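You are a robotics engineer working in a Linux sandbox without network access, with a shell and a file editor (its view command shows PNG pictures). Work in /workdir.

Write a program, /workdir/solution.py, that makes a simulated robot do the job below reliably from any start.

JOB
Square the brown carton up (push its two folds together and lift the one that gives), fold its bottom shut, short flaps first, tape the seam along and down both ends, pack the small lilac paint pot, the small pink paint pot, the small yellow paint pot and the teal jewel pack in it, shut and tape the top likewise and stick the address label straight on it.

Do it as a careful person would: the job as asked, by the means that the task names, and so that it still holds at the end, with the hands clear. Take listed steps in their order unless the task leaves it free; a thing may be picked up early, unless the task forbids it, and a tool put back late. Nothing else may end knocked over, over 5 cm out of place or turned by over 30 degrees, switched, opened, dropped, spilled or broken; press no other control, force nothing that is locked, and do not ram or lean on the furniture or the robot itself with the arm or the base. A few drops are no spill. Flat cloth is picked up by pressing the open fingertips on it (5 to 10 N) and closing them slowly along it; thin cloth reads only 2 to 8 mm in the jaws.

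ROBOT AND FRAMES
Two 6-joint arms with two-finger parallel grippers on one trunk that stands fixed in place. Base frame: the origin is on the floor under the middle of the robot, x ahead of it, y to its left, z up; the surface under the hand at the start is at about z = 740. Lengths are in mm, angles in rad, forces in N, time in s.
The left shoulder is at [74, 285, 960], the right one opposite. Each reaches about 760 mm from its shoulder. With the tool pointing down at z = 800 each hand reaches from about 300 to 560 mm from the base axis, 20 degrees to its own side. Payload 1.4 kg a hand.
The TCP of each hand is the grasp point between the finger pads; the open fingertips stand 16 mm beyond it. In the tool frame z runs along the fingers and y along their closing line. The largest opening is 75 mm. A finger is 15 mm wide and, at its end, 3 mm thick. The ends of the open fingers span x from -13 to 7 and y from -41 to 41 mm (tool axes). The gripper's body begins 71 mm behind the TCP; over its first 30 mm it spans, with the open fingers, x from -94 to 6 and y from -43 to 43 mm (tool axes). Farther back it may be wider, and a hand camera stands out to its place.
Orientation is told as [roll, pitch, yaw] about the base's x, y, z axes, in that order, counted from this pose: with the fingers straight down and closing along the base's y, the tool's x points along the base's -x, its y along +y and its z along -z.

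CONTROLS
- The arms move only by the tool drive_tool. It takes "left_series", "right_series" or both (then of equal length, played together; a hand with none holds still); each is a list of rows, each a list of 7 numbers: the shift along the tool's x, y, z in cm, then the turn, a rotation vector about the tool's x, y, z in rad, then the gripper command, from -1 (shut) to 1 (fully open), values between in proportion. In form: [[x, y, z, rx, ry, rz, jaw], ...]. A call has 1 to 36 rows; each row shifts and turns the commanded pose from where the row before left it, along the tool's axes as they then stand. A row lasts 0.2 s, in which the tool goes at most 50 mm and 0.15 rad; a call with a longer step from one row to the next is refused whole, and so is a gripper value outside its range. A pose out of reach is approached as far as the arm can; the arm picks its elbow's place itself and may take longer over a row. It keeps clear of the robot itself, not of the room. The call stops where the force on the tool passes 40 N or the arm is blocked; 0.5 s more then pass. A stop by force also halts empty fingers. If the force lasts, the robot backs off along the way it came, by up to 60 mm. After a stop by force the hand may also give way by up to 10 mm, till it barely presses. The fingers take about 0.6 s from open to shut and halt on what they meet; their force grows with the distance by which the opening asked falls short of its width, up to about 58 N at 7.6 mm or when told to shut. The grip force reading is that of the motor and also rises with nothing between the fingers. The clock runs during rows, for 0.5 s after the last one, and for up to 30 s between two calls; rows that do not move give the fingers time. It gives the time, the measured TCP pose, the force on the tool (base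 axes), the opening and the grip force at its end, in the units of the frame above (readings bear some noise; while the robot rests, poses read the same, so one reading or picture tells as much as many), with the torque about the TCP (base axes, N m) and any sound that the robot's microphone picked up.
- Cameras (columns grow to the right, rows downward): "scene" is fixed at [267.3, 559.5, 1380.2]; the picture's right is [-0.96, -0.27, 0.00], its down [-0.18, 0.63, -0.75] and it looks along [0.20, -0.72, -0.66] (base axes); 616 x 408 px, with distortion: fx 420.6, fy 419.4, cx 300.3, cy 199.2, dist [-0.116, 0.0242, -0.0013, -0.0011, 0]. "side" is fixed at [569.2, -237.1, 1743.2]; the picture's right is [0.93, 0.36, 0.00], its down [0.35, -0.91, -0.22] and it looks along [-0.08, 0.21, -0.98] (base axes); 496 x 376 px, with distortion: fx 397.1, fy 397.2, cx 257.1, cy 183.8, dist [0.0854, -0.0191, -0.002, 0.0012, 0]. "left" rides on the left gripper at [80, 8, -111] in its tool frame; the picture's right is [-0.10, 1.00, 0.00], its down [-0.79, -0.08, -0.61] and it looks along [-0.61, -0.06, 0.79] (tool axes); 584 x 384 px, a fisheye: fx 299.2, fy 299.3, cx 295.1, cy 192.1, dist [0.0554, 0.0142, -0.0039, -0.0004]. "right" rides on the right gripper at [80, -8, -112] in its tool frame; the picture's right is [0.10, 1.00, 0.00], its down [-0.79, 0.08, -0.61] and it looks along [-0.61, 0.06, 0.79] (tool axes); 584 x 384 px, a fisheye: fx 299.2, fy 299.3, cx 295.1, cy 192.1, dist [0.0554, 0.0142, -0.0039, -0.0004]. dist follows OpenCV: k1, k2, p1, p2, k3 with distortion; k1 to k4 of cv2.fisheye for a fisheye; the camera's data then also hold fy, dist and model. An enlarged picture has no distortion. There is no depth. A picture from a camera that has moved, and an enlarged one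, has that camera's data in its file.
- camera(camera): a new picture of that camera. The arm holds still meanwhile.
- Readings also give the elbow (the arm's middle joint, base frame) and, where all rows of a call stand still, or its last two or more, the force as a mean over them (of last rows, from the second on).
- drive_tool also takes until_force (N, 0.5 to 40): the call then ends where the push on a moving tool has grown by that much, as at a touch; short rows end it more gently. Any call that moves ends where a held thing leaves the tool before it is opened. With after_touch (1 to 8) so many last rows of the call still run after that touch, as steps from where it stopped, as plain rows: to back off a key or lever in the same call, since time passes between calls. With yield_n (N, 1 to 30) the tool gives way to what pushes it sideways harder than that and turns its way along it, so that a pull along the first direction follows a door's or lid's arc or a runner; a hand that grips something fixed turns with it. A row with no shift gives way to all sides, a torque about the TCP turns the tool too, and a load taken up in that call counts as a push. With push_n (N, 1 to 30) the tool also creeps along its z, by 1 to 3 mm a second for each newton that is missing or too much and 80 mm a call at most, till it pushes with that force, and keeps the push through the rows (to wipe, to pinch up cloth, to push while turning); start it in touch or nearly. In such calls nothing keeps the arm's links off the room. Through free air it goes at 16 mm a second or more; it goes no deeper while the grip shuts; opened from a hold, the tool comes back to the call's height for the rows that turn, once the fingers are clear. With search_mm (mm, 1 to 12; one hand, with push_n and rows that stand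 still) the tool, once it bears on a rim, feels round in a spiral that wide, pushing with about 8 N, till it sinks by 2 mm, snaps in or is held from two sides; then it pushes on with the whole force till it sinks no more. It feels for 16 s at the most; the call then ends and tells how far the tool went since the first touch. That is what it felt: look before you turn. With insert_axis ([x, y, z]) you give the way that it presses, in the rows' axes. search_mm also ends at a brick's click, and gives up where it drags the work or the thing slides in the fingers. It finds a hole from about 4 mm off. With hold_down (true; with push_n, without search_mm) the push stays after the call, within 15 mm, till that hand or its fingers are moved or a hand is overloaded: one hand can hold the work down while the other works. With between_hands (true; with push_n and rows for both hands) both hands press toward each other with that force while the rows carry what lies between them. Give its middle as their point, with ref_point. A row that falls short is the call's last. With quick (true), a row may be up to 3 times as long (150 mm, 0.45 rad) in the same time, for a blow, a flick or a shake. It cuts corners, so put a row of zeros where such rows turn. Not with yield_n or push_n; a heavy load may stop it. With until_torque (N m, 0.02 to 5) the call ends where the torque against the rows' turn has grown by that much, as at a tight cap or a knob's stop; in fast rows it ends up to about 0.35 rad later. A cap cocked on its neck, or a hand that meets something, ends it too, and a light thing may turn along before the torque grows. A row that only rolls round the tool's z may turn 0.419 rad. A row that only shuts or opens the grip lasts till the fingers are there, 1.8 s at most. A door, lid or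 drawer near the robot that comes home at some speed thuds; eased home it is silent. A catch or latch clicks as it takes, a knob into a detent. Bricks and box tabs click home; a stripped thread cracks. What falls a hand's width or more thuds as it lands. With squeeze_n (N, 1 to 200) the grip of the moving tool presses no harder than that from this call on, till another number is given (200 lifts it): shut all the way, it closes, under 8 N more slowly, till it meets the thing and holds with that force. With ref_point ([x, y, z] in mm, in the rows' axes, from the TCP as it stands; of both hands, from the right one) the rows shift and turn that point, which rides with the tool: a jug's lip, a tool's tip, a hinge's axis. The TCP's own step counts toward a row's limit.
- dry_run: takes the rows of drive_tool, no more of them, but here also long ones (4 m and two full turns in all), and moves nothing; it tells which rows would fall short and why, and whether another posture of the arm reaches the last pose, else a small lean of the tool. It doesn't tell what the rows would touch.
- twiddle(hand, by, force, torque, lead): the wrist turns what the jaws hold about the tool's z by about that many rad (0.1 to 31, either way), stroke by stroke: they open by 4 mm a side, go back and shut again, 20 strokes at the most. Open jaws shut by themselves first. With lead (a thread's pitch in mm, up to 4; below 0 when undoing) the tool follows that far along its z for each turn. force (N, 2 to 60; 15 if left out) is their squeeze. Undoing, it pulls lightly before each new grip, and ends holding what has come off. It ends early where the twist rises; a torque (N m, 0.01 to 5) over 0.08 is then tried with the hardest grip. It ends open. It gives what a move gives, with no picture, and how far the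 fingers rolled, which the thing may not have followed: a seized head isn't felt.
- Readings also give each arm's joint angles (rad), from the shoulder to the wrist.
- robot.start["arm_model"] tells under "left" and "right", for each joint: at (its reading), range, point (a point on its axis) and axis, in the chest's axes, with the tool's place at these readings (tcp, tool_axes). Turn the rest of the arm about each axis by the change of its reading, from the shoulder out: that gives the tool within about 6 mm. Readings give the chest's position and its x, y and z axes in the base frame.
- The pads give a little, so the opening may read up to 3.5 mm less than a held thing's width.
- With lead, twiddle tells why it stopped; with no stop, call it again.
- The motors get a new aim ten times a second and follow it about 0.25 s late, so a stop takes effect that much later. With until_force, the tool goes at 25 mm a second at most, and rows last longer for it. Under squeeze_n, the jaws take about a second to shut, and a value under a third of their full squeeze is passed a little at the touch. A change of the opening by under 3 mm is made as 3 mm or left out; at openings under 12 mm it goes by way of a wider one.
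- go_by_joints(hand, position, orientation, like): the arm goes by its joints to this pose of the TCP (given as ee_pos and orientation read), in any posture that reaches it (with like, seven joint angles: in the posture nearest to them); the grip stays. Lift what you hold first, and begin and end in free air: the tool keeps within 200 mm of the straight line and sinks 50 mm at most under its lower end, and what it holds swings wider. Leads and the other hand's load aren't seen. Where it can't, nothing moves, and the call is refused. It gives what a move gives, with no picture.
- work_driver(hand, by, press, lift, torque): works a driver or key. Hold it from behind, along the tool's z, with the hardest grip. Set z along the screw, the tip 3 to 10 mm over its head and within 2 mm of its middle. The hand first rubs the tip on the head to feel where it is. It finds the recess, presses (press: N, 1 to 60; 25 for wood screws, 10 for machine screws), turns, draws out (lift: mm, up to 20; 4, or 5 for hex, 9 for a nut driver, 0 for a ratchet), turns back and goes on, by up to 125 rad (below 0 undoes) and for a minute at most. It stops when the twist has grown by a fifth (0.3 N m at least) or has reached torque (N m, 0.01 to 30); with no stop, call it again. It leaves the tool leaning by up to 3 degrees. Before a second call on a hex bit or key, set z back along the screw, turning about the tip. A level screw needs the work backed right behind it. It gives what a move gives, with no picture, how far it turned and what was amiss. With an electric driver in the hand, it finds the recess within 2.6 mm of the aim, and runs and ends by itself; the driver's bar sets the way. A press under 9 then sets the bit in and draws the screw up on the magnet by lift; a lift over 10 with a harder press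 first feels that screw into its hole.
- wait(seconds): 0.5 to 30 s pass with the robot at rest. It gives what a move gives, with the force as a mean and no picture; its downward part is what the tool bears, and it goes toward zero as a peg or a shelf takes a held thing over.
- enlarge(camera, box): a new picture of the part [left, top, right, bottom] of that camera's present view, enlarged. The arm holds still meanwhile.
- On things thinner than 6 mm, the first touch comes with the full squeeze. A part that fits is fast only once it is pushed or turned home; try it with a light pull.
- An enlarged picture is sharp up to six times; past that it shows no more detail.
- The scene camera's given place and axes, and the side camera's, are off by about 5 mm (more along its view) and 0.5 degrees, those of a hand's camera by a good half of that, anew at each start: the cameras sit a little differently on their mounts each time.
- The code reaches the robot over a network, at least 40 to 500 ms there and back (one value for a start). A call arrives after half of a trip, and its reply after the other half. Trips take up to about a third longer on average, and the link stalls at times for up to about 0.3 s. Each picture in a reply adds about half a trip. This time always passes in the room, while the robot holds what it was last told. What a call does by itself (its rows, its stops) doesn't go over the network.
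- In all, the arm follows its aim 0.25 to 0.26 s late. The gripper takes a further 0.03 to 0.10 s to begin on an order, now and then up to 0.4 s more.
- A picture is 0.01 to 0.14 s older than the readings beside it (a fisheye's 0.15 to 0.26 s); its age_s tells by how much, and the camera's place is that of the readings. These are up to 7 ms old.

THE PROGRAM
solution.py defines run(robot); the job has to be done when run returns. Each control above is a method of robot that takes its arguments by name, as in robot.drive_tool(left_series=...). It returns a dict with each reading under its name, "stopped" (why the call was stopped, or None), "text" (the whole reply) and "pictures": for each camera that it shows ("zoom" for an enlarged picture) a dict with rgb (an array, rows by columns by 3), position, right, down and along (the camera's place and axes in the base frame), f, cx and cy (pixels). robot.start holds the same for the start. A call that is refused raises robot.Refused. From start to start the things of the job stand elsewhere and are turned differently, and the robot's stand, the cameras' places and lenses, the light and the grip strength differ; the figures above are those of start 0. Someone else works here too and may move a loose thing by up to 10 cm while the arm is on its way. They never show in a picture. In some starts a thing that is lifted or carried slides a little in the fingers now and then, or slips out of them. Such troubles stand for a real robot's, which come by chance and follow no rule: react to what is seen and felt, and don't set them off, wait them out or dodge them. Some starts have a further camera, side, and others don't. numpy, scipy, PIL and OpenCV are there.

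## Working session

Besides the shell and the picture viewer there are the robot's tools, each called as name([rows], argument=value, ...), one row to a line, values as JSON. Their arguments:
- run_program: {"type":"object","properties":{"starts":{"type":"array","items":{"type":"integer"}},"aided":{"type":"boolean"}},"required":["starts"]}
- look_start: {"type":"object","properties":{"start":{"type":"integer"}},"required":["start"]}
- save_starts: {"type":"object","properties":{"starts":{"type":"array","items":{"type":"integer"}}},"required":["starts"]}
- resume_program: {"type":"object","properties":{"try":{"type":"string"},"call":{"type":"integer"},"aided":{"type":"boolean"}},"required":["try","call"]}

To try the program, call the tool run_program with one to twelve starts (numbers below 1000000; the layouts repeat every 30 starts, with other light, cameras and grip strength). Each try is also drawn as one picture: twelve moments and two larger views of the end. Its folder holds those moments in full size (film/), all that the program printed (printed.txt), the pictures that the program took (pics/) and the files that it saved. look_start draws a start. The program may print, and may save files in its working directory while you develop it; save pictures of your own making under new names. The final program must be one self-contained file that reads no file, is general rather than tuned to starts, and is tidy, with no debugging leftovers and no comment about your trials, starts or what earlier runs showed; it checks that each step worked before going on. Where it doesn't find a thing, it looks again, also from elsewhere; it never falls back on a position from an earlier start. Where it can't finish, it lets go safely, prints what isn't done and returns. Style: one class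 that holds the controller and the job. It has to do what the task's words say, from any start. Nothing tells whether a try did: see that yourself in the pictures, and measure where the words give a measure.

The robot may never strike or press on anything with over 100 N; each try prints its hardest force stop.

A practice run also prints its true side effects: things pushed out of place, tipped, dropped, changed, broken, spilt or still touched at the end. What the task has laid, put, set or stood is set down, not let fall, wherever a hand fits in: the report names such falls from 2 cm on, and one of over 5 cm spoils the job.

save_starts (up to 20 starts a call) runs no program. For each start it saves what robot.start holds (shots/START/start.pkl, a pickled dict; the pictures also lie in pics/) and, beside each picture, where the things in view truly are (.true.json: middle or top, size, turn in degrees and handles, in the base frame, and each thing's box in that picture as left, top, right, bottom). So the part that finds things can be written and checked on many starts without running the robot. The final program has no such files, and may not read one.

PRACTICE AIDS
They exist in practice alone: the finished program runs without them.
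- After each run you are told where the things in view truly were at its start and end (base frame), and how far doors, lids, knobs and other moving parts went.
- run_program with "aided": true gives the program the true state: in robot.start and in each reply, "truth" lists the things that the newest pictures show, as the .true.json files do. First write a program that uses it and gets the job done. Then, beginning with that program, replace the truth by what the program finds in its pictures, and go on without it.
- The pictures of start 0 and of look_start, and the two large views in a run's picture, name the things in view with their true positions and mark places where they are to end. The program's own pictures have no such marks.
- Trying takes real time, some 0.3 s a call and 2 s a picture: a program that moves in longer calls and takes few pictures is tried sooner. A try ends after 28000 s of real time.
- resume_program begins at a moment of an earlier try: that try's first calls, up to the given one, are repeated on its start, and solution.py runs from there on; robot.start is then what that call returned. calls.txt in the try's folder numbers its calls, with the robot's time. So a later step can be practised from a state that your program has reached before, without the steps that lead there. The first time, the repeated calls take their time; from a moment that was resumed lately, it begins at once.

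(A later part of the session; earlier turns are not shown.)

run_program(starts=[63,36,38,39,40,41,42,43,14,16,18,19], aided=true)

```text
start 63: the program ran to its end; ended at 1963 s after 1338 calls; force stops 3, the hardest at 83 N; side effects: none; picture: runs/096_start63/film.png
truly, at the start (base frame, mm): brown carton middle [462.0, 19.0, 742.0], turned -74.0 degrees; small lilac paint pot middle [311.0, -366.0, 759.0], turned -4.0 degrees; brown carton inside top [419.0, 6.0, 818.0], turned -74.0 degrees; small pink paint pot middle [309.0, -106.0, 759.0], turned 124.0 degrees; small yellow paint pot middle [409.0, -323.0, 759.0], turned -69.0 degrees; teal jewel pack middle [489.0, -413.0, 753.0], turned 106.0 degrees; address label middle [599.0, -373.0, 815.0], turned -57.0 degrees; brown carton left bottom flap middle [371.0, 29.0, 748.0], turned to 0.0 degrees (shut 90.0, open 0.0); brown carton front bottom flap middle [377.0, -6.0, 742.0], turned to 0.0 degrees (shut 90.0, open 0.0); brown carton left wall middle [452.0, 52.0, 748.0], turned to 2.0 degrees (shut 90.0, open 0.0); brown carton back bottom flap middle [418.0, -150.0, 751.0], turned to 0.0 degrees (shut 90.0, open 0.0); brown carton left top flap middle [534.0, 76.0, 748.0], turned to 0.0 degrees (shut 90.0, open 0.0); brown carton front top flap middle [547.0, 43.0, 742.0], turned to 0.0 degrees (shut 90.0, open 0.0); brown carton back wall middle [503.0, -126.0, 751.0], turned to 178.0 degrees (shut 90.0, open 0.0); red tape gun middle [500.0, 276.0, 769.0], turned 13.0 degrees; brown carton back top flap middle [589.0, -101.0, 751.0], turned to 0.0 degrees (shut 90.0, open 0.0)
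truly, at the end (base frame, mm): brown carton middle [435.0, -146.0, 792.0], turned -162.0 degrees; small lilac paint pot middle [400.0, -118.0, 765.0], turned -151.0 degrees; small pink paint pot middle [382.0, -49.0, 765.0], turned -70.0 degrees; small yellow paint pot middle [420.0, -32.0, 765.0], turned -44.0 degrees; teal jewel pack middle [460.0, -95.0, 760.0], turned -164.0 degrees; address label middle [599.0, -373.0, 815.0], turned -57.0 degrees; brown carton right top flap middle [307.0, -108.0, 877.0], turned to 5.7 degrees (shut 90.0, open 0.0); brown carton right wall middle [303.0, -109.0, 792.0], turned to 88.7 degrees (shut 90.0, open 0.0); brown carton front top flap middle [424.0, -113.0, 828.0], turned to 113.9 degrees (shut 90.0, open 0.0); red tape gun middle [505.0, 277.0, 769.0], turned 13.0 degrees; brown carton right bottom flap middle [339.0, -97.0, 745.0], turned to 89.7 degrees (shut 90.0, open 0.0); brown carton back top flap middle [394.0, -34.0, 827.0], turned to 114.5 degrees (shut 90.0, open 0.0)
truly, parts that move: brown carton left bottom flap turns from 90 (shut) to 0 (open) degrees: 0 at the start, 0 to 166.3 on the way, 89.7 at the end; brown carton front bottom flap turns from 90 (shut) to 0 (open) degrees: 0 at the start, -1.6 to 90.6 on the way, 90 at the end; brown carton left wall turns from 90 (shut) to 0 (open) degrees: 2 at the start, 2 to 135 on the way, 88.7 at the end; brown carton back bottom flap turns from 90 (shut) to 0 (open) degrees: 0 at the start, -1.3 to 90.6 on the way, 90 at the end; brown carton left top flap turns from 90 (shut) to 0 (open) degrees: 0 at the start, -1.1 to 9 on the way, 1.3 at the end; brown carton front top flap turns from 90 (shut) to 0 (open) degrees: 0 at the start, -5.3 to 113.9 on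 the way, 113.9 at the end; brown carton back wall turns from 90 (shut) to 0 (open) degrees: 178 at the start, 45 to 178 on the way, 91.3 at the end; brown carton back top flap turns from 90 (shut) to 0 (open) degrees: 0 at the start, -1.7 to 114.6 on the way, 114.5 at the end
Taping once more: the tape does not stick all along
Taping once more: the carton does not stand right for taping
Taping once more: the tape gun is held up
Taping once more: the tape does not take
Taping once more: the tape does not stick all along
Trying to shut and tape the top: the tape does not stick
Taping once more: the tape does not stick all along
Taping once more: the left hand cannot get at the carton
Taping once more: the tape does not stick all along
Taping once more: the left hand cannot get at the carton
Taping once more: the left hand cannot get at the carton
Trying to shut and tape the top: the tape does not stick
Trying to shut and tape the top: the tape gun is not to be seen
Trying to put the tape gun back: the tape gun is not to be seen
Trying to put the tape gun back: the tape gun is not to be seen
Not done: shut and tape the top, stick the label on

start 36: the program ran to its end; ended at 2076 s after 1142 calls; force stops 0; side effects: none; picture: runs/096_start36/film.png
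truly, at the start (base frame, mm): brown carton middle [415.0, 189.0, 742.0], turned -31.0 degrees; small lilac paint pot middle [619.0, -125.0, 759.0], turned 147.0 degrees; brown carton inside top [392.0, 151.0, 818.0], turned -31.0 degrees; small pink paint pot middle [710.0, -63.0, 759.0], turned 49.0 degrees; small yellow paint pot middle [661.0, -215.0, 759.0], turned -105.0 degrees; teal jewel pack middle [533.0, -152.0, 753.0], turned 50.0 degrees; address label middle [735.0, 49.0, 815.0], turned -63.0 degrees; brown carton left bottom flap middle [341.0, 134.0, 748.0], turned to 0.0 degrees (shut 90.0, open 0.0); brown carton front bottom flap middle [370.0, 113.0, 742.0], turned to 0.0 degrees (shut 90.0, open 0.0); brown carton left wall middle [385.0, 207.0, 748.0], turned to 2.0 degrees (shut 90.0, open 0.0); brown carton left top flap middle [428.0, 280.0, 748.0], turned to 0.0 degrees (shut 90.0, open 0.0); brown carton front top flap middle [461.0, 265.0, 742.0], turned to 0.0 degrees (shut 90.0, open 0.0); brown carton back bottom flap middle [498.0, 36.0, 751.0], turned to 0.0 degrees (shut 90.0, open 0.0); red tape gun middle [274.0, 373.0, 769.0], turned 53.0 degrees; brown carton back wall middle [544.0, 112.0, 751.0], turned to 178.0 degrees (shut 90.0, open 0.0); brown carton right bottom flap middle [531.0, 21.0, 744.0], turned to -0.0 degrees (shut 90.0, open 0.0)
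truly, at the end (base frame, mm): brown carton middle [449.0, -20.0, 792.0], turned -150.0 degrees; address label middle [425.0, 21.0, 845.0], turned -61.0 degrees; red tape gun middle [277.0, 375.0, 769.0], turned 52.0 degrees; folded teal t-shirt middle [189.0, 607.0, 771.0], turned -44.0 degrees; folded teal t-shirt middle [193.0, 617.0, 750.0], turned -46.0 degrees; brown carton back wall middle [369.0, 112.0, 792.0], turned to 91.5 degrees (shut 90.0, open 0.0); brown carton back top flap middle [388.0, 79.0, 843.0], turned to 90.3 degrees (shut 90.0, open 0.0); brown carton right top flap middle [345.0, 10.0, 839.0], turned to 90.0 degrees (shut 90.0, open 0.0); brown carton left top flap middle [473.0, 82.0, 838.0], turned to 92.1 degrees (shut 90.0, open 0.0); brown carton right wall middle [312.0, -10.0, 792.0], turned to 88.5 degrees (shut 90.0, open 0.0)
truly, parts that move: brown carton left bottom flap turns from 90 (shut) to 0 (open) degrees: 0 at the start, 0 to 161.3 on the way, 89.7 at the end; brown carton front bottom flap turns from 90 (shut) to 0 (open) degrees: 0 at the start, 0 to 90.5 on the way, 90 at the end; brown carton left wall turns from 90 (shut) to 0 (open) degrees: 2 at the start, 2 to 135 on the way, 88.5 at the end; brown carton left top flap turns from 90 (shut) to 0 (open) degrees: 0 at the start, -1.2 to 161.1 on the way, 92.1 at the end; brown carton front top flap turns from 90 (shut) to 0 (open) degrees: 0 at the start, -1 to 90.9 on the way, 90.3 at the end; brown carton back bottom flap turns from 90 (shut) to 0 (open) degrees: 0 at the start, 0 to 90.6 on the way, 90 at the end; brown carton back wall turns from 90 (shut) to 0 (open) degrees: 178 at the start, 45 to 178 on the way, 91.5 at the end; brown carton right bottom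 flap turns from 90 (shut) to 0 (open) degrees: -0 at the start, -0 to 167.1 on the way, 89.8 at the end
Taping once more: the tape does not stick down the far wall
Taping once more: the tape does not stick down the far wall
Taping once more: the tape does not stick all along
The parcel is packed, taped and labelled.

start 38: the program crashed; ended at 3092 s after 1578 calls; force stops 4, the hardest at 47 N; side effects: class gun is still touched; picture: runs/096_start38/film.png
truly, at the start (base frame, mm): brown carton middle [425.0, 34.0, 742.0], turned -79.0 degrees; small lilac paint pot middle [389.0, -259.0, 759.0], turned 164.0 degrees; brown carton inside top [382.0, 25.0, 818.0], turned -79.0 degrees; small pink paint pot middle [260.0, -297.0, 759.0], turned 79.0 degrees; small yellow paint pot middle [266.0, -145.0, 759.0], turned -57.0 degrees; teal jewel pack middle [436.0, -356.0, 753.0], turned 71.0 degrees; address label middle [537.0, -324.0, 815.0], turned -97.0 degrees; brown carton left bottom flap middle [335.0, 52.0, 748.0], turned to 0.0 degrees (shut 90.0, open 0.0); brown carton front bottom flap middle [338.0, 16.0, 742.0], turned to 0.0 degrees (shut 90.0, open 0.0); brown carton back bottom flap middle [367.0, -131.0, 751.0], turned to 0.0 degrees (shut 90.0, open 0.0); brown carton left wall middle [419.0, 68.0, 748.0], turned to 2.0 degrees (shut 90.0, open 0.0); brown carton back wall middle [455.0, -113.0, 751.0], turned to 178.0 degrees (shut 90.0, open 0.0); brown carton left top flap middle [502.0, 85.0, 748.0], turned to 0.0 degrees (shut 90.0, open 0.0); brown carton front top flap middle [513.0, 51.0, 742.0], turned to 0.0 degrees (shut 90.0, open 0.0); label feeder middle [563.0, -327.0, 777.0], turned -97.0 degrees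; brown carton back top flap middle [542.0, -96.0, 751.0], turned to 0.0 degrees (shut 90.0, open 0.0)
truly, at the end (base frame, mm): brown carton middle [467.0, -36.0, 793.0], turned -161.0 degrees; brown carton inside top [441.0, 36.0, 748.0], turned -161.0 degrees; teal jewel pack middle [502.0, 19.0, 760.0], turned 21.0 degrees; address label middle [537.0, -324.0, 815.0], turned -97.0 degrees; red tape gun middle [339.0, 7.0, 1044.0], turned -163.0 degrees; brown carton right top flap middle [343.0, 2.0, 876.0], turned to 14.6 degrees (shut 90.0, open 0.0); brown carton back top flap middle [424.0, 74.0, 830.0], turned to 110.3 degrees (shut 90.0, open 0.0); brown carton front top flap middle [455.0, -3.0, 829.0], turned to 112.5 degrees (shut 90.0, open 0.0); brown carton left top flap middle [544.0, 72.0, 877.0], turned to 1.2 degrees (shut 90.0, open 0.0); brown carton right wall middle [334.0, -1.0, 792.0], turned to 88.5 degrees (shut 90.0, open 0.0); brown carton back wall middle [412.0, 107.0, 792.0], turned to 91.5 degrees (shut 90.0, open 0.0); brown carton left wall middle [545.0, 73.0, 792.0], turned to 88.5 degrees (shut 90.0, open 0.0); brown carton front bottom flap middle [454.0, 0.0, 742.0], turned to 89.9 degrees (shut 90.0, open 0.0); brown carton back bottom flap middle [425.0, 71.0, 742.0], turned to 89.9 degrees (shut 90.0, open 0.0); brown carton left bottom flap middle [509.0, 59.0, 746.0], turned to 89.7 degrees (shut 90.0, open 0.0); label feeder middle [563.0, -327.0, 777.0], turned -97.0 degrees
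truly, parts that move: brown carton left bottom flap turns from 90 (shut) to 0 (open) degrees: 0 at the start, 0 to 164.9 on the way, 89.7 at the end; brown carton front bottom flap turns from 90 (shut) to 0 (open) degrees: 0 at the start, -1.5 to 90.7 on the way, 89.9 at the end; brown carton back bottom flap turns from 90 (shut) to 0 (open) degrees: 0 at the start, -1.5 to 90.6 on the way, 89.9 at the end; brown carton left wall turns from 90 (shut) to 0 (open) degrees: 2 at the start, 2 to 135 on the way, 88.5 at the end; brown carton back wall turns from 90 (shut) to 0 (open) degrees: 178 at the start, 45 to 178 on the way, 91.5 at the end; brown carton left top flap turns from 90 (shut) to 0 (open) degrees: 0 at the start, 0 to 8.4 on the way, 1.2 at the end; brown carton front top flap turns from 90 (shut) to 0 (open) degrees: 0 at the start, -4.9 to 112.7 on the way, 112.5 at the end; brown carton back top flap turns from 90 (shut) to 0 (open) degrees: 0 at the start, -1.1 to 110.4 on the way, 110.3 at the end
e carton
Taping once more: the tape does not stick all along
Taping once more: the left hand cannot get at the carton
Taping once more: the tape does not stick all along
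Trying to shut and tape the top: the tape does not stick
Taping once more: the carton does not stand right for taping
Taping once more: the tape does not stick all along
Taping once more: the left hand cannot get at the carton
Taping once more: the tape does not stick all along
Taping once more: the left hand cannot get at the carton
Trying to shut and tape the top: the tape does not stick
Taping once more: the tape does not stick all along
Taping once more: the left hand cannot get at the carton
Taping once more: the tape does not stick all along
Taping once more: the left hand cannot get at the carton
Taping once more: the tape does not stick all along
Trying to shut and tape the top: the tape does not stick
Traceback (most recent call last):
  File "solution.py", line 2628, in run
    s = Dev(robot); spying(s); s.verbose = False; carry_on(s)
                                                  ~~~~~~~~^^^
  File "solution.py", line 2572, in carry_on
    s.stop_after = None if last is None else STEPS[last]; s.work()
                                                          ~~~~~~^^
  File "solution.py", line 2395, in work
    if undone and (step != self.return_gun or self.gun_rest is None) or not self.persist(what, step):
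                                                                            ~~~~~~~~~~~~^^^^^^^^^^^^
  File "solution.py", line 2558, in _persist
    ok = Packer.persist(s, what, logged, tries); s.depth = 0
  File "solution.py", line 2405, in persist
    step()
    ~~~~^^
  File "solution.py", line 2553, in logged
    try: step()
         ~~~~^^
  File "solution.py", line 2509, in g
    try: r = f(s, *a, **k)
             ~^^^^^^^^^^^^
  File "solution.py", line 1958, in return_gun
    now = self.inspect('tape gun', ['left'])
  File "solution.py", line 2509, in g
    try: r = f(s, *a, **k)
             ~^^^^^^^^^^^^
  File "solution.py", line 1236, in inspect
    self.watch(h, self.middle(name), 400)
                  ~~~~~~~~~~~^^^^^^
  File "solution.py", line 1194, in middle
    blocks = self.things[name]
             ~~~~~~~~~~~^^^^^^
KeyError: 'tape gun'

start 39: the program ran to its end; ended at 441 s after 214 calls; force stops 0; side effects: none; picture: runs/096_start39/film.png
truly, at the start (base frame, mm): brown carton middle [451.0, -1.0, 742.0], turned -104.0 degrees; small lilac paint pot middle [575.0, -399.0, 759.0], turned -88.0 degrees; brown carton inside top [408.0, 10.0, 818.0], turned -104.0 degrees; small pink paint pot middle [415.0, -318.0, 759.0], turned 46.0 degrees; small yellow paint pot middle [252.0, -390.0, 759.0], turned -180.0 degrees; teal jewel pack middle [292.0, -300.0, 753.0], turned 10.0 degrees; address label middle [573.0, -283.0, 815.0], turned -95.0 degrees; brown carton back bottom flap middle [328.0, -124.0, 751.0], turned to 0.0 degrees (shut 90.0, open 0.0); brown carton front bottom flap middle [365.0, 21.0, 742.0], turned to 0.0 degrees (shut 90.0, open 0.0); brown carton left bottom flap middle [378.0,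 54.0, 748.0], turned to 0.0 degrees (shut 90.0, open 0.0); brown carton right bottom flap middle [323.0, -159.0, 744.0], turned to -0.0 degrees (shut 90.0, open 0.0); brown carton back wall middle [414.0, -146.0, 751.0], turned to 178.0 degrees (shut 90.0, open 0.0); brown carton left wall middle [460.0, 33.0, 748.0], turned to 2.0 degrees (shut 90.0, open 0.0); brown carton back top flap middle [500.0, -168.0, 751.0], turned to 0.0 degrees (shut 90.0, open 0.0); brown carton front top flap middle [537.0, -23.0, 742.0], turned to 0.0 degrees (shut 90.0, open 0.0); brown carton left top flap middle [542.0, 12.0, 748.0], turned to 0.0 degrees (shut 90.0, open 0.0)
truly, at the end (base frame, mm): brown carton middle [470.0, 17.0, 742.0], turned -87.0 degrees; small lilac paint pot middle [575.0, -399.0, 759.0], turned -88.0 degrees; small pink paint pot middle [481.0, -397.0, 759.0], turned 6.0 degrees; small yellow paint pot middle [252.0, -390.0, 759.0], turned -180.0 degrees; teal jewel pack middle [384.0, -437.0, 753.0], turned -13.0 degrees; address label middle [573.0, -283.0, 815.0], turned -95.0 degrees; red tape gun middle [391.0, 267.0, 769.0], turned 11.0 degrees; brown carton right bottom flap middle [392.0, -117.0, 816.0], turned to -0.0 degrees (shut 90.0, open 0.0); brown carton left bottom flap middle [381.0, 106.0, 817.0], turned to -0.0 degrees (shut 90.0, open 0.0); brown carton back bottom flap middle [383.0, -24.0, 891.0], turned to 0.1 degrees (shut 90.0, open 0.0); brown carton left wall middle [466.0, 110.0, 817.0], turned to 75.6 degrees (shut 90.0, open 0.0); brown carton right wall middle [476.0, -113.0, 816.0], turned to 75.6 degrees (shut 90.0, open 0.0); folded teal t-shirt middle [563.0, 496.0, 771.0], turned -89.0 degrees
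truly, parts that move: brown carton back bottom flap turns from 90 (shut) to 0 (open) degrees: 0 at the start, 0 to 0.1 on the way, 0.1 at the end; brown carton front bottom flap turns from 90 (shut) to 0 (open) degrees: 0 at the start, 0 to 0.4 on the way, 0.3 at the end; brown carton left bottom flap turns from 90 (shut) to 0 (open) degrees: 0 at the start, 0 to 0 on the way, -0 at the end; brown carton right bottom flap turns from 90 (shut) to 0 (open) degrees: -0 at the start, -0 to -0 on the way, -0 at the end; brown carton back wall turns from 90 (shut) to 0 (open) degrees: 178 at the start, 45 to 178 on the way, 104.4 at the end; brown carton left wall turns from 90 (shut) to 0 (open) degrees: 2 at the start, 2 to 135 on the way, 75.6 at the end; brown carton back top flap turns from 90 (shut) to 0 (open) degrees: 0 at the start, 0 to 0.1 on the way, 0.1 at the end; brown carton front top flap turns from 90 (shut) to 0 (open) degrees: 0 at the start, 0 to 1 on the way, 1 at the end
Trying to square the carton up: the right arm is held up on its way
Trying to square the carton up: the right arm is held up on its way
Trying to square the carton up: the right arm is held up on its way
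Not done: square the carton up, shut and tape the bottom, turn the carton over, pack the goods, shut and tape the top, stick the label on, put the tape gun back

start 40: the program ran to its end; ended at 679 s after 315 calls; force stops 0; side effects: none; picture: runs/096_start40/film.png
truly, at the start (base frame, mm): brown carton middle [524.0, 26.0, 742.0], turned -82.0 degrees; small lilac paint pot middle [468.0, -292.0, 759.0], turned 54.0 degrees; brown carton inside top [480.0, 20.0, 818.0], turned -82.0 degrees; small pink paint pot middle [399.0, -383.0, 759.0], turned -94.0 degrees; small yellow paint pot middle [388.0, -279.0, 759.0], turned -143.0 degrees; teal jewel pack middle [579.0, -412.0, 753.0], turned -94.0 degrees; address label middle [664.0, -290.0, 815.0], turned -89.0 degrees; brown carton left bottom flap middle [435.0, 50.0, 748.0], turned to 0.0 degrees (shut 90.0, open 0.0); brown carton front bottom flap middle [436.0, 14.0, 742.0], turned to 0.0 degrees (shut 90.0, open 0.0); brown carton right bottom flap middle [465.0, -168.0, 744.0], turned to -0.0 degrees (shut 90.0, open 0.0); brown carton back bottom flap middle [456.0, -134.0, 751.0], turned to 0.0 degrees (shut 90.0, open 0.0); brown carton left wall middle [519.0, 61.0, 748.0], turned to 2.0 degrees (shut 90.0, open 0.0); brown carton back wall middle [544.0, -122.0, 751.0], turned to 178.0 degrees (shut 90.0, open 0.0); brown carton left top flap middle [603.0, 73.0, 748.0], turned to 0.0 degrees (shut 90.0, open 0.0); brown carton front top flap middle [612.0, 38.0, 742.0], turned to 0.0 degrees (shut 90.0, open 0.0); red tape gun middle [537.0, 264.0, 769.0], turned 10.0 degrees
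truly, at the end (base frame, mm): brown carton middle [568.0, 136.0, 742.0], turned -70.0 degrees; small lilac paint pot middle [463.0, -336.0, 759.0], turned 76.0 degrees; brown carton inside top [526.0, 121.0, 818.0], turned -70.0 degrees; small pink paint pot middle [399.0, -383.0, 759.0], turned -94.0 degrees; small yellow paint pot middle [388.0, -279.0, 759.0], turned -143.0 degrees; teal jewel pack middle [579.0, -412.0, 753.0], turned -94.0 degrees; address label middle [664.0, -290.0, 815.0], turned -89.0 degrees; brown carton left bottom flap middle [453.0, 206.0, 819.0], turned to -0.6 degrees (shut 90.0, open 0.0); brown carton left wall middle [533.0, 234.0, 818.0], turned to 83.9 degrees (shut 90.0, open 0.0); brown carton back bottom flap middle [490.0, 91.0, 895.0], turned to -0.9 degrees (shut 90.0, open 0.0); red tape gun middle [545.0, 293.0, 769.0], turned 24.0 degrees
truly, parts that move: brown carton left bottom flap turns from 90 (shut) to 0 (open) degrees: 0 at the start, -0.6 to 1.5 on the way, -0.6 at the end; brown carton front bottom flap turns from 90 (shut) to 0 (open) degrees: 0 at the start, 0 to 0.8 on the way, 0.7 at the end; brown carton right bottom flap turns from 90 (shut) to 0 (open) degrees: -0 at the start, -0 to 2.9 on the way, 1.3 at the end; brown carton back bottom flap turns from 90 (shut) to 0 (open) degrees: 0 at the start, -1.1 to 0.1 on the way, -0.9 at the end; brown carton left wall turns from 90 (shut) to 0 (open) degrees: 2 at the start, 2 to 135 on the way, 83.9 at the end; brown carton back wall turns from 90 (shut) to 0 (open) degrees: 178 at the start, 45 to 178 on the way, 96.1 at the end; brown carton left top flap turns from 90 (shut) to 0 (open) degrees: 0 at the start, 0 to 1.5 on the way, 0.1 at the end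; brown carton front top flap turns from 90 (shut) to 0 (open) degrees: 0 at the start, 0 to 1.2 on the way, 1 at the end
Trying to square the carton up: the right arm is held up on its way
Trying to square the carton up: the right arm is held up on its way
Trying to square the carton up: the right arm is held up on its way
Not done: square the carton up, shut and tape the bottom, turn the carton over, pack the goods, shut and tape the top, stick the label on, put the tape gun back

start 41: the program crashed; ended at 2137 s after 1401 calls; force stops 4, the hardest at 49 N; side effects: class gun is still touched; picture: runs/096_start41/film.png
truly, at the start (base frame, mm): brown carton middle [382.0, 15.0, 742.0], turned -53.0 degrees; small lilac paint pot middle [276.0, -183.0, 759.0], turned -1.0 degrees; brown carton inside top [346.0, -12.0, 818.0], turned -53.0 degrees; small pink paint pot middle [287.0, -400.0, 759.0], turned -91.0 degrees; small yellow paint pot middle [436.0, -459.0, 759.0], turned -169.0 degrees; teal jewel pack middle [400.0, -367.0, 753.0], turned -2.0 degrees; address label middle [539.0, -335.0, 815.0], turned -99.0 degrees; brown carton left bottom flap middle [293.0, -8.0, 748.0], turned to 0.0 degrees (shut 90.0, open 0.0); brown carton front bottom flap middle [311.0, -39.0, 742.0], turned to 0.0 degrees (shut 90.0, open 0.0); brown carton left wall middle [361.0, 43.0, 748.0], turned to 2.0 degrees (shut 90.0, open 0.0); brown carton left top flap middle [429.0, 94.0, 748.0], turned to 0.0 degrees (shut 90.0, open 0.0); brown carton back bottom flap middle [401.0, -158.0, 751.0], turned to 0.0 degrees (shut 90.0, open 0.0); brown carton front top flap middle [453.0, 68.0, 742.0], turned to 0.0 degrees (shut 90.0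, open 0.0); brown carton back wall middle [472.0, -105.0, 751.0], turned to 178.0 degrees (shut 90.0, open 0.0); brown carton right bottom flap middle [425.0, -184.0, 744.0], turned to -0.0 degrees (shut 90.0, open 0.0); brown carton back top flap middle [543.0, -52.0, 751.0], turned to 0.0 degrees (shut 90.0, open 0.0)
truly, at the end (base frame, mm): brown carton middle [473.0, -13.0, 792.0], turned -153.0 degrees; brown carton inside top [438.0, 56.0, 748.0], turned -153.0 degrees; small pink paint pot middle [431.0, 14.0, 765.0], turned 128.0 degrees; small yellow paint pot middle [473.0, 35.0, 765.0], turned -159.0 degrees; teal jewel pack middle [451.0, 100.0, 760.0], turned 27.0 degrees; address label middle [539.0, -335.0, 815.0], turned -99.0 degrees; red tape gun middle [336.0, 10.0, 1038.0], turned -152.0 degrees; brown carton right top flap middle [344.0, 8.0, 877.0], turned to 10.9 degrees (shut 90.0, open 0.0); brown carton left top flap middle [537.0, 105.0, 877.0], turned to 1.3 degrees (shut 90.0, open 0.0); brown carton front top flap middle [460.0, 13.0, 819.0], turned to 129.1 degrees (shut 90.0, open 0.0); brown carton back top flap middle [415.0, 98.0, 818.0], turned to 130.3 degrees (shut 90.0, open 0.0); brown carton right wall middle [338.0, 5.0, 792.0], turned to 89.3 degrees (shut 90.0, open 0.0); brown carton back wall middle [402.0, 124.0, 793.0], turned to 90.7 degrees (shut 90.0, open 0.0); brown carton right bottom flap middle [372.0, 23.0, 746.0], turned to 89.7 degrees (shut 90.0, open 0.0); brown carton left wall middle [537.0, 106.0, 792.0], turned to 89.3 degrees (shut 90.0, open 0.0); brown carton front bottom flap middle [456.0, 21.0, 742.0], turned to 89.9 degrees (shut 90.0, open 0.0)
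truly, parts that move: brown carton left bottom flap turns from 90 (shut) to 0 (open) degrees: 0 at the start, 0 to 166.1 on the way, 89.7 at the end; brown carton front bottom flap turns from 90 (shut) to 0 (open) degrees: 0 at the start, -0.4 to 90.6 on the way, 89.9 at the end; brown carton left wall turns from 90 (shut) to 0 (open) degrees: 2 at the start, 2 to 135 on the way, 89.3 at the end; brown carton left top flap turns from 90 (shut) to 0 (open) degrees: 0 at the start, 0 to 2.4 on the way, 1.3 at the end; brown carton back bottom flap turns from 90 (shut) to 0 (open) degrees: 0 at the start, 0 to 90.4 on the way, 89.9 at the end; brown carton front top flap turns from 90 (shut) to 0 (open) degrees: 0 at the start, -3 to 129.2 on the way, 129.1 at the end; brown carton back wall turns from 90 (shut) to 0 (open) degrees: 178 at the start, 45 to 178 on the way, 90.7 at the end; brown carton right bottom flap turns from 90 (shut) to 0 (open) degrees: -0 at the start, -0 to 160.3 on the way, 89.7 at the end
ng once more: the tape does not stick all along
Taping once more: the carton does not stand right for taping
Taping once more: the tape does not stick all along
Trying to shut and tape the top: the tape does not stick
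Taping once more: the tape does not stick all along
Taping once more: the carton does not stand right for taping
Taping once more: the left hand cannot get at the carton
Taping once more: the left hand cannot get at the carton
Taping once more: the left hand cannot get at the carton
Trying to shut and tape the top: the tape does not stick
Taping once more: the tape does not stick all along
Taping once more: the left hand cannot get at the carton
Taping once more: the tape does not stick all along
Taping once more: the carton does not stand right for taping
Taping once more: the tape does not stick all along
Trying to shut and tape the top: the tape does not stick
Traceback (most recent call last):
  File "solution.py", line 2628, in run
    s = Dev(robot); spying(s); s.verbose = False; carry_on(s)
                                                  ~~~~~~~~^^^
  File "solution.py", line 2572, in carry_on
    s.stop_after = None if last is None else STEPS[last]; s.work()
                                                          ~~~~~~^^
  File "solution.py", line 2395, in work
    if undone and (step != self.return_gun or self.gun_rest is None) or not self.persist(what, step):
                                                                            ~~~~~~~~~~~~^^^^^^^^^^^^
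  File "solution.py", line 2558, in _persist
    ok = Packer.persist(s, what, logged, tries); s.depth = 0
  File "solution.py", line 2405, in persist
    step()
    ~~~~^^
  File "solution.py", line 2553, in logged
    try: step()
         ~~~~^^
  File "solution.py", line 2509, in g
    try: r = f(s, *a, **k)
             ~^^^^^^^^^^^^
  File "solution.py", line 1958, in return_gun
    now = self.inspect('tape gun', ['left'])
  File "solution.py", line 2509, in g
    try: r = f(s, *a, **k)
             ~^^^^^^^^^^^^
  File "solution.py", line 1236, in inspect
    self.watch(h, self.middle(name), 400)
                  ~~~~~~~~~~~^^^^^^
  File "solution.py", line 1194, in middle
    blocks = self.things[name]
             ~~~~~~~~~~~^^^^^^
KeyError: 'tape gun'

start 42: the program ran to its end; ended at 597 s after 348 calls; force stops 0; side effects: none; picture: runs/096_start42/film.png
truly, at the start (base frame, mm): brown carton middle [421.0, 219.0, 742.0], turned -38.0 degrees; small lilac paint pot middle [605.0, -66.0, 759.0], turned -57.0 degrees; brown carton inside top [393.0, 184.0, 818.0], turned -38.0 degrees; small pink paint pot middle [467.0, -82.0, 759.0], turned 165.0 degrees; small yellow paint pot middle [756.0, -78.0, 759.0], turned 25.0 degrees; teal jewel pack middle [653.0, -182.0, 753.0], turned -66.0 degrees; address label middle [667.0, -14.0, 815.0], turned -47.0 degrees; brown carton left bottom flap middle [341.0, 173.0, 748.0], turned to 0.0 degrees (shut 90.0, open 0.0); brown carton left wall middle [393.0, 241.0, 748.0], turned to 2.0 degrees (shut 90.0, open 0.0); brown carton front bottom flap middle [366.0, 149.0, 742.0], turned to 0.0 degrees (shut 90.0, open 0.0); brown carton left top flap middle [445.0, 308.0, 748.0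], turned to 0.0 degrees (shut 90.0, open 0.0); brown carton front top flap middle [475.0, 289.0, 742.0], turned to 0.0 degrees (shut 90.0, open 0.0); red tape gun middle [277.0, 383.0, 769.0], turned 54.0 degrees; brown carton back bottom flap middle [485.0, 57.0, 751.0], turned to 0.0 degrees (shut 90.0, open 0.0); brown carton back wall middle [539.0, 127.0, 751.0], turned to 178.0 degrees (shut 90.0, open 0.0); brown carton right bottom flap middle [515.0, 39.0, 744.0], turned to -0.0 degrees (shut 90.0, open 0.0)
truly, at the end (base frame, mm): brown carton middle [357.0, 144.0, 742.0], turned -52.0 degrees; small lilac paint pot middle [604.0, -252.0, 759.0], turned -46.0 degrees; brown carton inside top [322.0, 117.0, 818.0], turned -52.0 degrees; small pink paint pot middle [540.0, -195.0, 759.0], turned 169.0 degrees; small yellow paint pot middle [756.0, -78.0, 759.0], turned 25.0 degrees; teal jewel pack middle [653.0, -182.0, 753.0], turned -66.0 degrees; address label middle [667.0, -14.0, 815.0], turned -47.0 degrees; red tape gun middle [277.0, 383.0, 769.0], turned 54.0 degrees; folded teal t-shirt middle [189.0, 607.0, 771.0], turned -44.0 degrees; folded teal t-shirt middle [193.0, 617.0, 750.0], turned -46.0 degrees; brown carton left wall middle [335.0, 172.0, 748.0], turned to 2.0 degrees (shut 90.0, open 0.0); brown carton left top flap middle [403.0, 224.0, 748.0], turned to 0.0 degrees (shut 90.0, open 0.0); brown carton left bottom flap middle [268.0, 120.0, 748.0], turned to 0.0 degrees (shut 90.0, open 0.0); brown carton front top flap middle [427.0, 199.0, 742.0], turned to 0.0 degrees (shut 90.0, open 0.0); brown carton front bottom flap middle [286.0, 90.0, 742.0], turned to 0.0 degrees (shut 90.0, open 0.0)
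truly, parts that move: brown carton left bottom flap turns from 90 (shut) to 0 (open) degrees: 0 at the start, 0 to 0 on the way, 0 at the end; brown carton left wall turns from 90 (shut) to 0 (open) degrees: 2 at the start, 2 to 2 on the way, 2 at the end; brown carton front bottom flap turns from 90 (shut) to 0 (open) degrees: 0 at the start, 0 to 0 on the way, 0 at the end; brown carton left top flap turns from 90 (shut) to 0 (open) degrees: 0 at the start, 0 to 0 on the way, 0 at the end; brown carton front top flap turns from 90 (shut) to 0 (open) degrees: 0 at the start, 0 to 0 on the way, 0 at the end; brown carton back bottom flap turns from 90 (shut) to 0 (open) degrees: 0 at the start, 0 to 0.5 on the way, 0.5 at the end; brown carton back wall turns from 90 (shut) to 0 (open) degrees: 178 at the start, 178 to 178 on the way, 178 at the end; brown carton right bottom flap turns from 90 (shut) to 0 (open) degrees: -0 at the start, -0.1 to -0 on the way, -0.1 at the end
Trying to square the carton up: the left hand cannot get at the blank
Trying to square the carton up: the left hand cannot get at the blank
Trying to square the carton up: the left hand cannot get at the blank
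Not done: square the carton up, shut and tape the bottom, turn the carton over, pack the goods, shut and tape the top, stick the label on, put the tape gun back

start 43: the program crashed; ended at 3595 s after 1834 calls; force stops 4, the hardest at 43 N; side effects: class gun is still touched; picture: runs/096_start43/film.png
truly, at the start (base frame, mm): brown carton middle [493.0, 96.0, 742.0], turned -119.0 degrees; small lilac paint pot middle [339.0, -236.0, 759.0], turned 139.0 degrees; brown carton inside top [454.0, 118.0, 818.0], turned -119.0 degrees; small pink paint pot middle [615.0, -149.0, 759.0], turned 144.0 degrees; small yellow paint pot middle [430.0, -349.0, 759.0], turned -16.0 degrees; teal jewel pack middle [346.0, -377.0, 753.0], turned -134.0 degrees; address label middle [599.0, -273.0, 815.0], turned -93.0 degrees; brown carton back bottom flap middle [342.0, 9.0, 751.0], turned to 0.0 degrees (shut 90.0, open 0.0); brown carton right bottom flap middle [328.0, -23.0, 744.0], turned to -0.0 degrees (shut 90.0, open 0.0); brown carton back wall middle [420.0, -34.0, 751.0], turned to 178.0 degrees (shut 90.0, open 0.0); brown carton right wall middle [402.0, -65.0, 744.0], turned to 2.0 degrees (shut 90.0, open 0.0); brown carton front bottom flap middle [416.0, 140.0, 742.0], turned to 0.0 degrees (shut 90.0, open 0.0); brown carton left bottom flap middle [437.0, 169.0, 748.0], turned to 0.0 degrees (shut 90.0, open 0.0); brown carton right top flap middle [476.0, -107.0, 744.0], turned to -0.0 degrees (shut 90.0, open 0.0); brown carton back top flap middle [497.0, -78.0, 751.0], turned to 0.0 degrees (shut 90.0, open 0.0); brown carton left wall middle [511.0, 127.0, 748.0], turned to 2.0 degrees (shut 90.0, open 0.0)
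truly, at the end (base frame, mm): brown carton middle [491.0, -27.0, 793.0], turned -156.0 degrees; small lilac paint pot middle [429.0, 68.0, 763.0], turned 171.0 degrees; brown carton inside top [459.0, 43.0, 748.0], turned -156.0 degrees; small pink paint pot middle [477.0, 4.0, 763.0], turned 101.0 degrees; small yellow paint pot middle [377.0, 32.0, 767.0], turned -151.0 degrees; teal jewel pack middle [422.0, -16.0, 760.0], turned 26.0 degrees; address label middle [599.0, -273.0, 815.0], turned -93.0 degrees; red tape gun middle [355.0, -9.0, 1048.0], turned -131.0 degrees; brown carton right top flap middle [362.0, -2.0, 877.0], turned to 10.6 degrees (shut 90.0, open 0.0); brown carton left top flap middle [559.0, 87.0, 878.0], turned to 1.2 degrees (shut 90.0, open 0.0); brown carton back top flap middle [437.0, 82.0, 822.0], turned to 124.9 degrees (shut 90.0, open 0.0); brown carton front top flap middle [479.0, 0.0, 819.0], turned to 128.9 degrees (shut 90.0, open 0.0); brown carton right wall middle [355.0, -4.0, 793.0], turned to 88.3 degrees (shut 90.0, open 0.0); brown carton back wall middle [424.0, 111.0, 793.0], turned to 91.7 degrees (shut 90.0, open 0.0); brown carton right bottom flap middle [390.0, 12.0, 746.0], turned to 89.7 degrees (shut 90.0, open 0.0); brown carton left wall middle [559.0, 88.0, 793.0], turned to 88.3 degrees (shut 90.0, open 0.0)
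truly, parts that move: brown carton back bottom flap turns from 90 (shut) to 0 (open) degrees: 0 at the start, -0.8 to 90.5 on the way, 89.6 at the end; brown carton right bottom flap turns from 90 (shut) to 0 (open) degrees: -0 at the start, -0 to 164.8 on the way, 89.7 at the end; brown carton back wall turns from 90 (shut) to 0 (open) degrees: 178 at the start, 45 to 178 on the way, 91.7 at the end; brown carton right wall turns from 90 (shut) to 0 (open) degrees: 2 at the start, 2 to 135 on the way, 88.3 at the end; brown carton front bottom flap turns from 90 (shut) to 0 (open) degrees: 0 at the start, -1.1 to 90.6 on the way, 89.6 at the end; brown carton left bottom flap turns from 90 (shut) to 0 (open) degrees: 0 at the start, 0 to 164.1 on the way, 89.7 at the end; brown carton right top flap turns from 90 (shut) to 0 (open) degrees: -0 at the start, -1.4 to 20.8 on the way, 10.6 at the end; brown carton back top flap turns from 90 (shut) to 0 (open) degrees: 0 at the start, -1.3 to 125 on the way, 124.9 at the end
ight for taping
Taping once more: the tape does not stick all along
Taping once more: the carton does not stand right for taping
Taping once more: the tape does not stick all along
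Trying to shut and tape the top: the tape does not stick
Taping once more: the carton does not stand right for taping
Taping once more: the tape does not stick all along
Taping once more: the left hand cannot get at the carton
Taping once more: the tape does not take
Taping once more: the left hand cannot get at the carton
Trying to shut and tape the top: the tape does not stick
Taping once more: the tape does not stick all along
Taping once more: the left hand cannot get at the carton
Taping once more: the tape does not stick all along
Taping once more: the left hand cannot get at the carton
Taping once more: the tape does not stick all along
Trying to shut and tape the top: the tape does not stick
Traceback (most recent call last):
  File "solution.py", line 2628, in run
    s = Dev(robot); spying(s); s.verbose = False; carry_on(s)
                                                  ~~~~~~~~^^^
  File "solution.py", line 2572, in carry_on
    s.stop_after = None if last is None else STEPS[last]; s.work()
                                                          ~~~~~~^^
  File "solution.py", line 2395, in work
    if undone and (step != self.return_gun or self.gun_rest is None) or not self.persist(what, step):
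                                                                            ~~~~~~~~~~~~^^^^^^^^^^^^
  File "solution.py", line 2558, in _persist
    ok = Packer.persist(s, what, logged, tries); s.depth = 0
  File "solution.py", line 2405, in persist
    step()
    ~~~~^^
  File "solution.py", line 2553, in logged
    try: step()
         ~~~~^^
  File "solution.py", line 2509, in g
    try: r = f(s, *a, **k)
             ~^^^^^^^^^^^^
  File "solution.py", line 1958, in return_gun
    now = self.inspect('tape gun', ['left'])
  File "solution.py", line 2509, in g
    try: r = f(s, *a, **k)
             ~^^^^^^^^^^^^
  File "solution.py", line 1236, in inspect
    self.watch(h, self.middle(name), 400)
                  ~~~~~~~~~~~^^^^^^
  File "solution.py", line 1194, in middle
    blocks = self.things[name]
             ~~~~~~~~~~~^^^^^^
KeyError: 'tape gun'

start 14: the program crashed; ended at 2142 s after 1490 calls; force stops 1, the hardest at 54 N; side effects: class gun is still touched; picture: runs/096_start14/film.png
truly, at the start (base frame, mm): small lilac paint pot middle [641.0, 3.0, 759.0], turned -165.0 degrees; brown carton inside top [384.0, 179.0, 818.0], turned -45.0 degrees; small pink paint pot middle [621.0, -259.0, 759.0], turned -101.0 degrees; small yellow paint pot middle [716.0, -121.0, 759.0], turned -36.0 degrees; teal jewel pack middle [532.0, -160.0, 753.0], turned 174.0 degrees; address label middle [748.0, 13.0, 815.0], turned -45.0 degrees; brown carton left bottom flap middle [331.0, 175.0, 748.0], turned to 0.0 degrees (shut 90.0, open 0.0); brown carton front bottom flap middle [353.0, 148.0, 742.0], turned to 0.0 degrees (shut 90.0, open 0.0); brown carton left wall middle [391.0, 236.0, 748.0], turned to 2.0 degrees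 (shut 90.0, open 0.0); brown carton left top flap middle [451.0, 296.0, 748.0], turned to 0.0 degrees (shut 90.0, open 0.0); brown carton back bottom flap middle [459.0, 42.0, 751.0], turned to 0.0 degrees (shut 90.0, open 0.0); brown carton front top flap middle [479.0, 274.0, 742.0], turned to 0.0 degrees (shut 90.0, open 0.0); brown carton back wall middle [522.0, 105.0, 751.0], turned to 178.0 degrees (shut 90.0, open 0.0); red tape gun middle [264.0, 354.0, 769.0], turned 55.0 degrees; brown carton right bottom flap middle [487.0, 20.0, 744.0], turned to -0.0 degrees (shut 90.0, open 0.0); brown carton back top flap middle [585.0, 168.0, 751.0], turned to 0.0 degrees (shut 90.0, open 0.0)
truly, at the end (base frame, mm): brown carton middle [535.0, 9.0, 792.0], turned -156.0 degrees; small lilac paint pot middle [481.0, 30.0, 766.0], turned 4.0 degrees; brown carton inside top [504.0, 80.0, 748.0], turned -156.0 degrees; small pink paint pot middle [460.0, 97.0, 766.0], turned 107.0 degrees; small yellow paint pot middle [527.0, 52.0, 762.0], turned -37.0 degrees; teal jewel pack middle [515.0, 119.0, 760.0], turned -158.0 degrees; address label middle [748.0, 13.0, 815.0], turned -45.0 degrees; red tape gun middle [292.0, -11.0, 1048.0], turned -157.0 degrees; brown carton right top flap middle [404.0, 35.0, 877.0], turned to 6.6 degrees (shut 90.0, open 0.0); brown carton right wall middle [400.0, 33.0, 793.0], turned to 88.0 degrees (shut 90.0, open 0.0); brown carton back top flap middle [481.0, 121.0, 819.0], turned to 129.3 degrees (shut 90.0, open 0.0); brown carton front top flap middle [524.0, 36.0, 818.0], turned to 130.5 degrees (shut 90.0, open 0.0); brown carton back wall middle [469.0, 148.0, 793.0], turned to 92.0 degrees (shut 90.0, open 0.0); brown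 carton right bottom flap middle [434.0, 50.0, 746.0], turned to 89.7 degrees (shut 90.0, open 0.0); brown carton left top flap middle [604.0, 123.0, 878.0], turned to 1.3 degrees (shut 90.0, open 0.0); brown carton back bottom flap middle [484.0, 113.0, 742.0], turned to 89.7 degrees (shut 90.0, open 0.0)
truly, parts that move: brown carton left bottom flap turns from 90 (shut) to 0 (open) degrees: 0 at the start, 0 to 161.1 on the way, 89.7 at the end; brown carton front bottom flap turns from 90 (shut) to 0 (open) degrees: 0 at the start, -1.5 to 90.4 on the way, 89.7 at the end; brown carton left wall turns from 90 (shut) to 0 (open) degrees: 2 at the start, 2 to 135 on the way, 88 at the end; brown carton left top flap turns from 90 (shut) to 0 (open) degrees: 0 at the start, -0.6 to 2.5 on the way, 1.3 at the end; brown carton back bottom flap turns from 90 (shut) to 0 (open) degrees: 0 at the start, -1.6 to 90.5 on the way, 89.7 at the end; brown carton front top flap turns from 90 (shut) to 0 (open) degrees: 0 at the start, -6 to 130.6 on the way, 130.5 at the end; brown carton back wall turns from 90 (shut) to 0 (open) degrees: 178 at the start, 45 to 178 on the way, 92 at the end; brown carton right bottom flap turns from 90 (shut) to 0 (open) degrees: -0 at the start, -0 to 166.6 on the way, 89.7 at the end
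ng once more: the carton does not stand right for taping
Taping once more: the tape does not stick all along
Taping once more: the left hand cannot get at the carton
Taping once more: the tape does not stick all along
Trying to shut and tape the top: the tape does not stick
Taping once more: the left hand cannot get at the carton
Taping once more: the tape does not take
Taping once more: the left hand cannot get at the carton
Taping once more: the tape does not take
Taping once more: the left hand cannot get at the carton
Trying to shut and tape the top: the tape does not stick
Taping once more: the tape does not take
Taping once more: the left hand cannot get at the carton
Taping once more: the tape does not stick all along
Taping once more: the left hand cannot get at the carton
Taping once more: the tape does not take
Trying to shut and tape the top: the tape does not stick
Traceback (most recent call last):
  File "solution.py", line 2628, in run
    s = Dev(robot); spying(s); s.verbose = False; carry_on(s)
                                                  ~~~~~~~~^^^
  File "solution.py", line 2572, in carry_on
    s.stop_after = None if last is None else STEPS[last]; s.work()
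                                                          ~~~~~~^^
  File "solution.py", line 2395, in work
    if undone and (step != self.return_gun or self.gun_rest is None) or not self.persist(what, step):
                                                                            ~~~~~~~~~~~~^^^^^^^^^^^^
  File "solution.py", line 2558, in _persist
    ok = Packer.persist(s, what, logged, tries); s.depth = 0
  File "solution.py", line 2405, in persist
    step()
    ~~~~^^
  File "solution.py", line 2553, in logged
    try: step()
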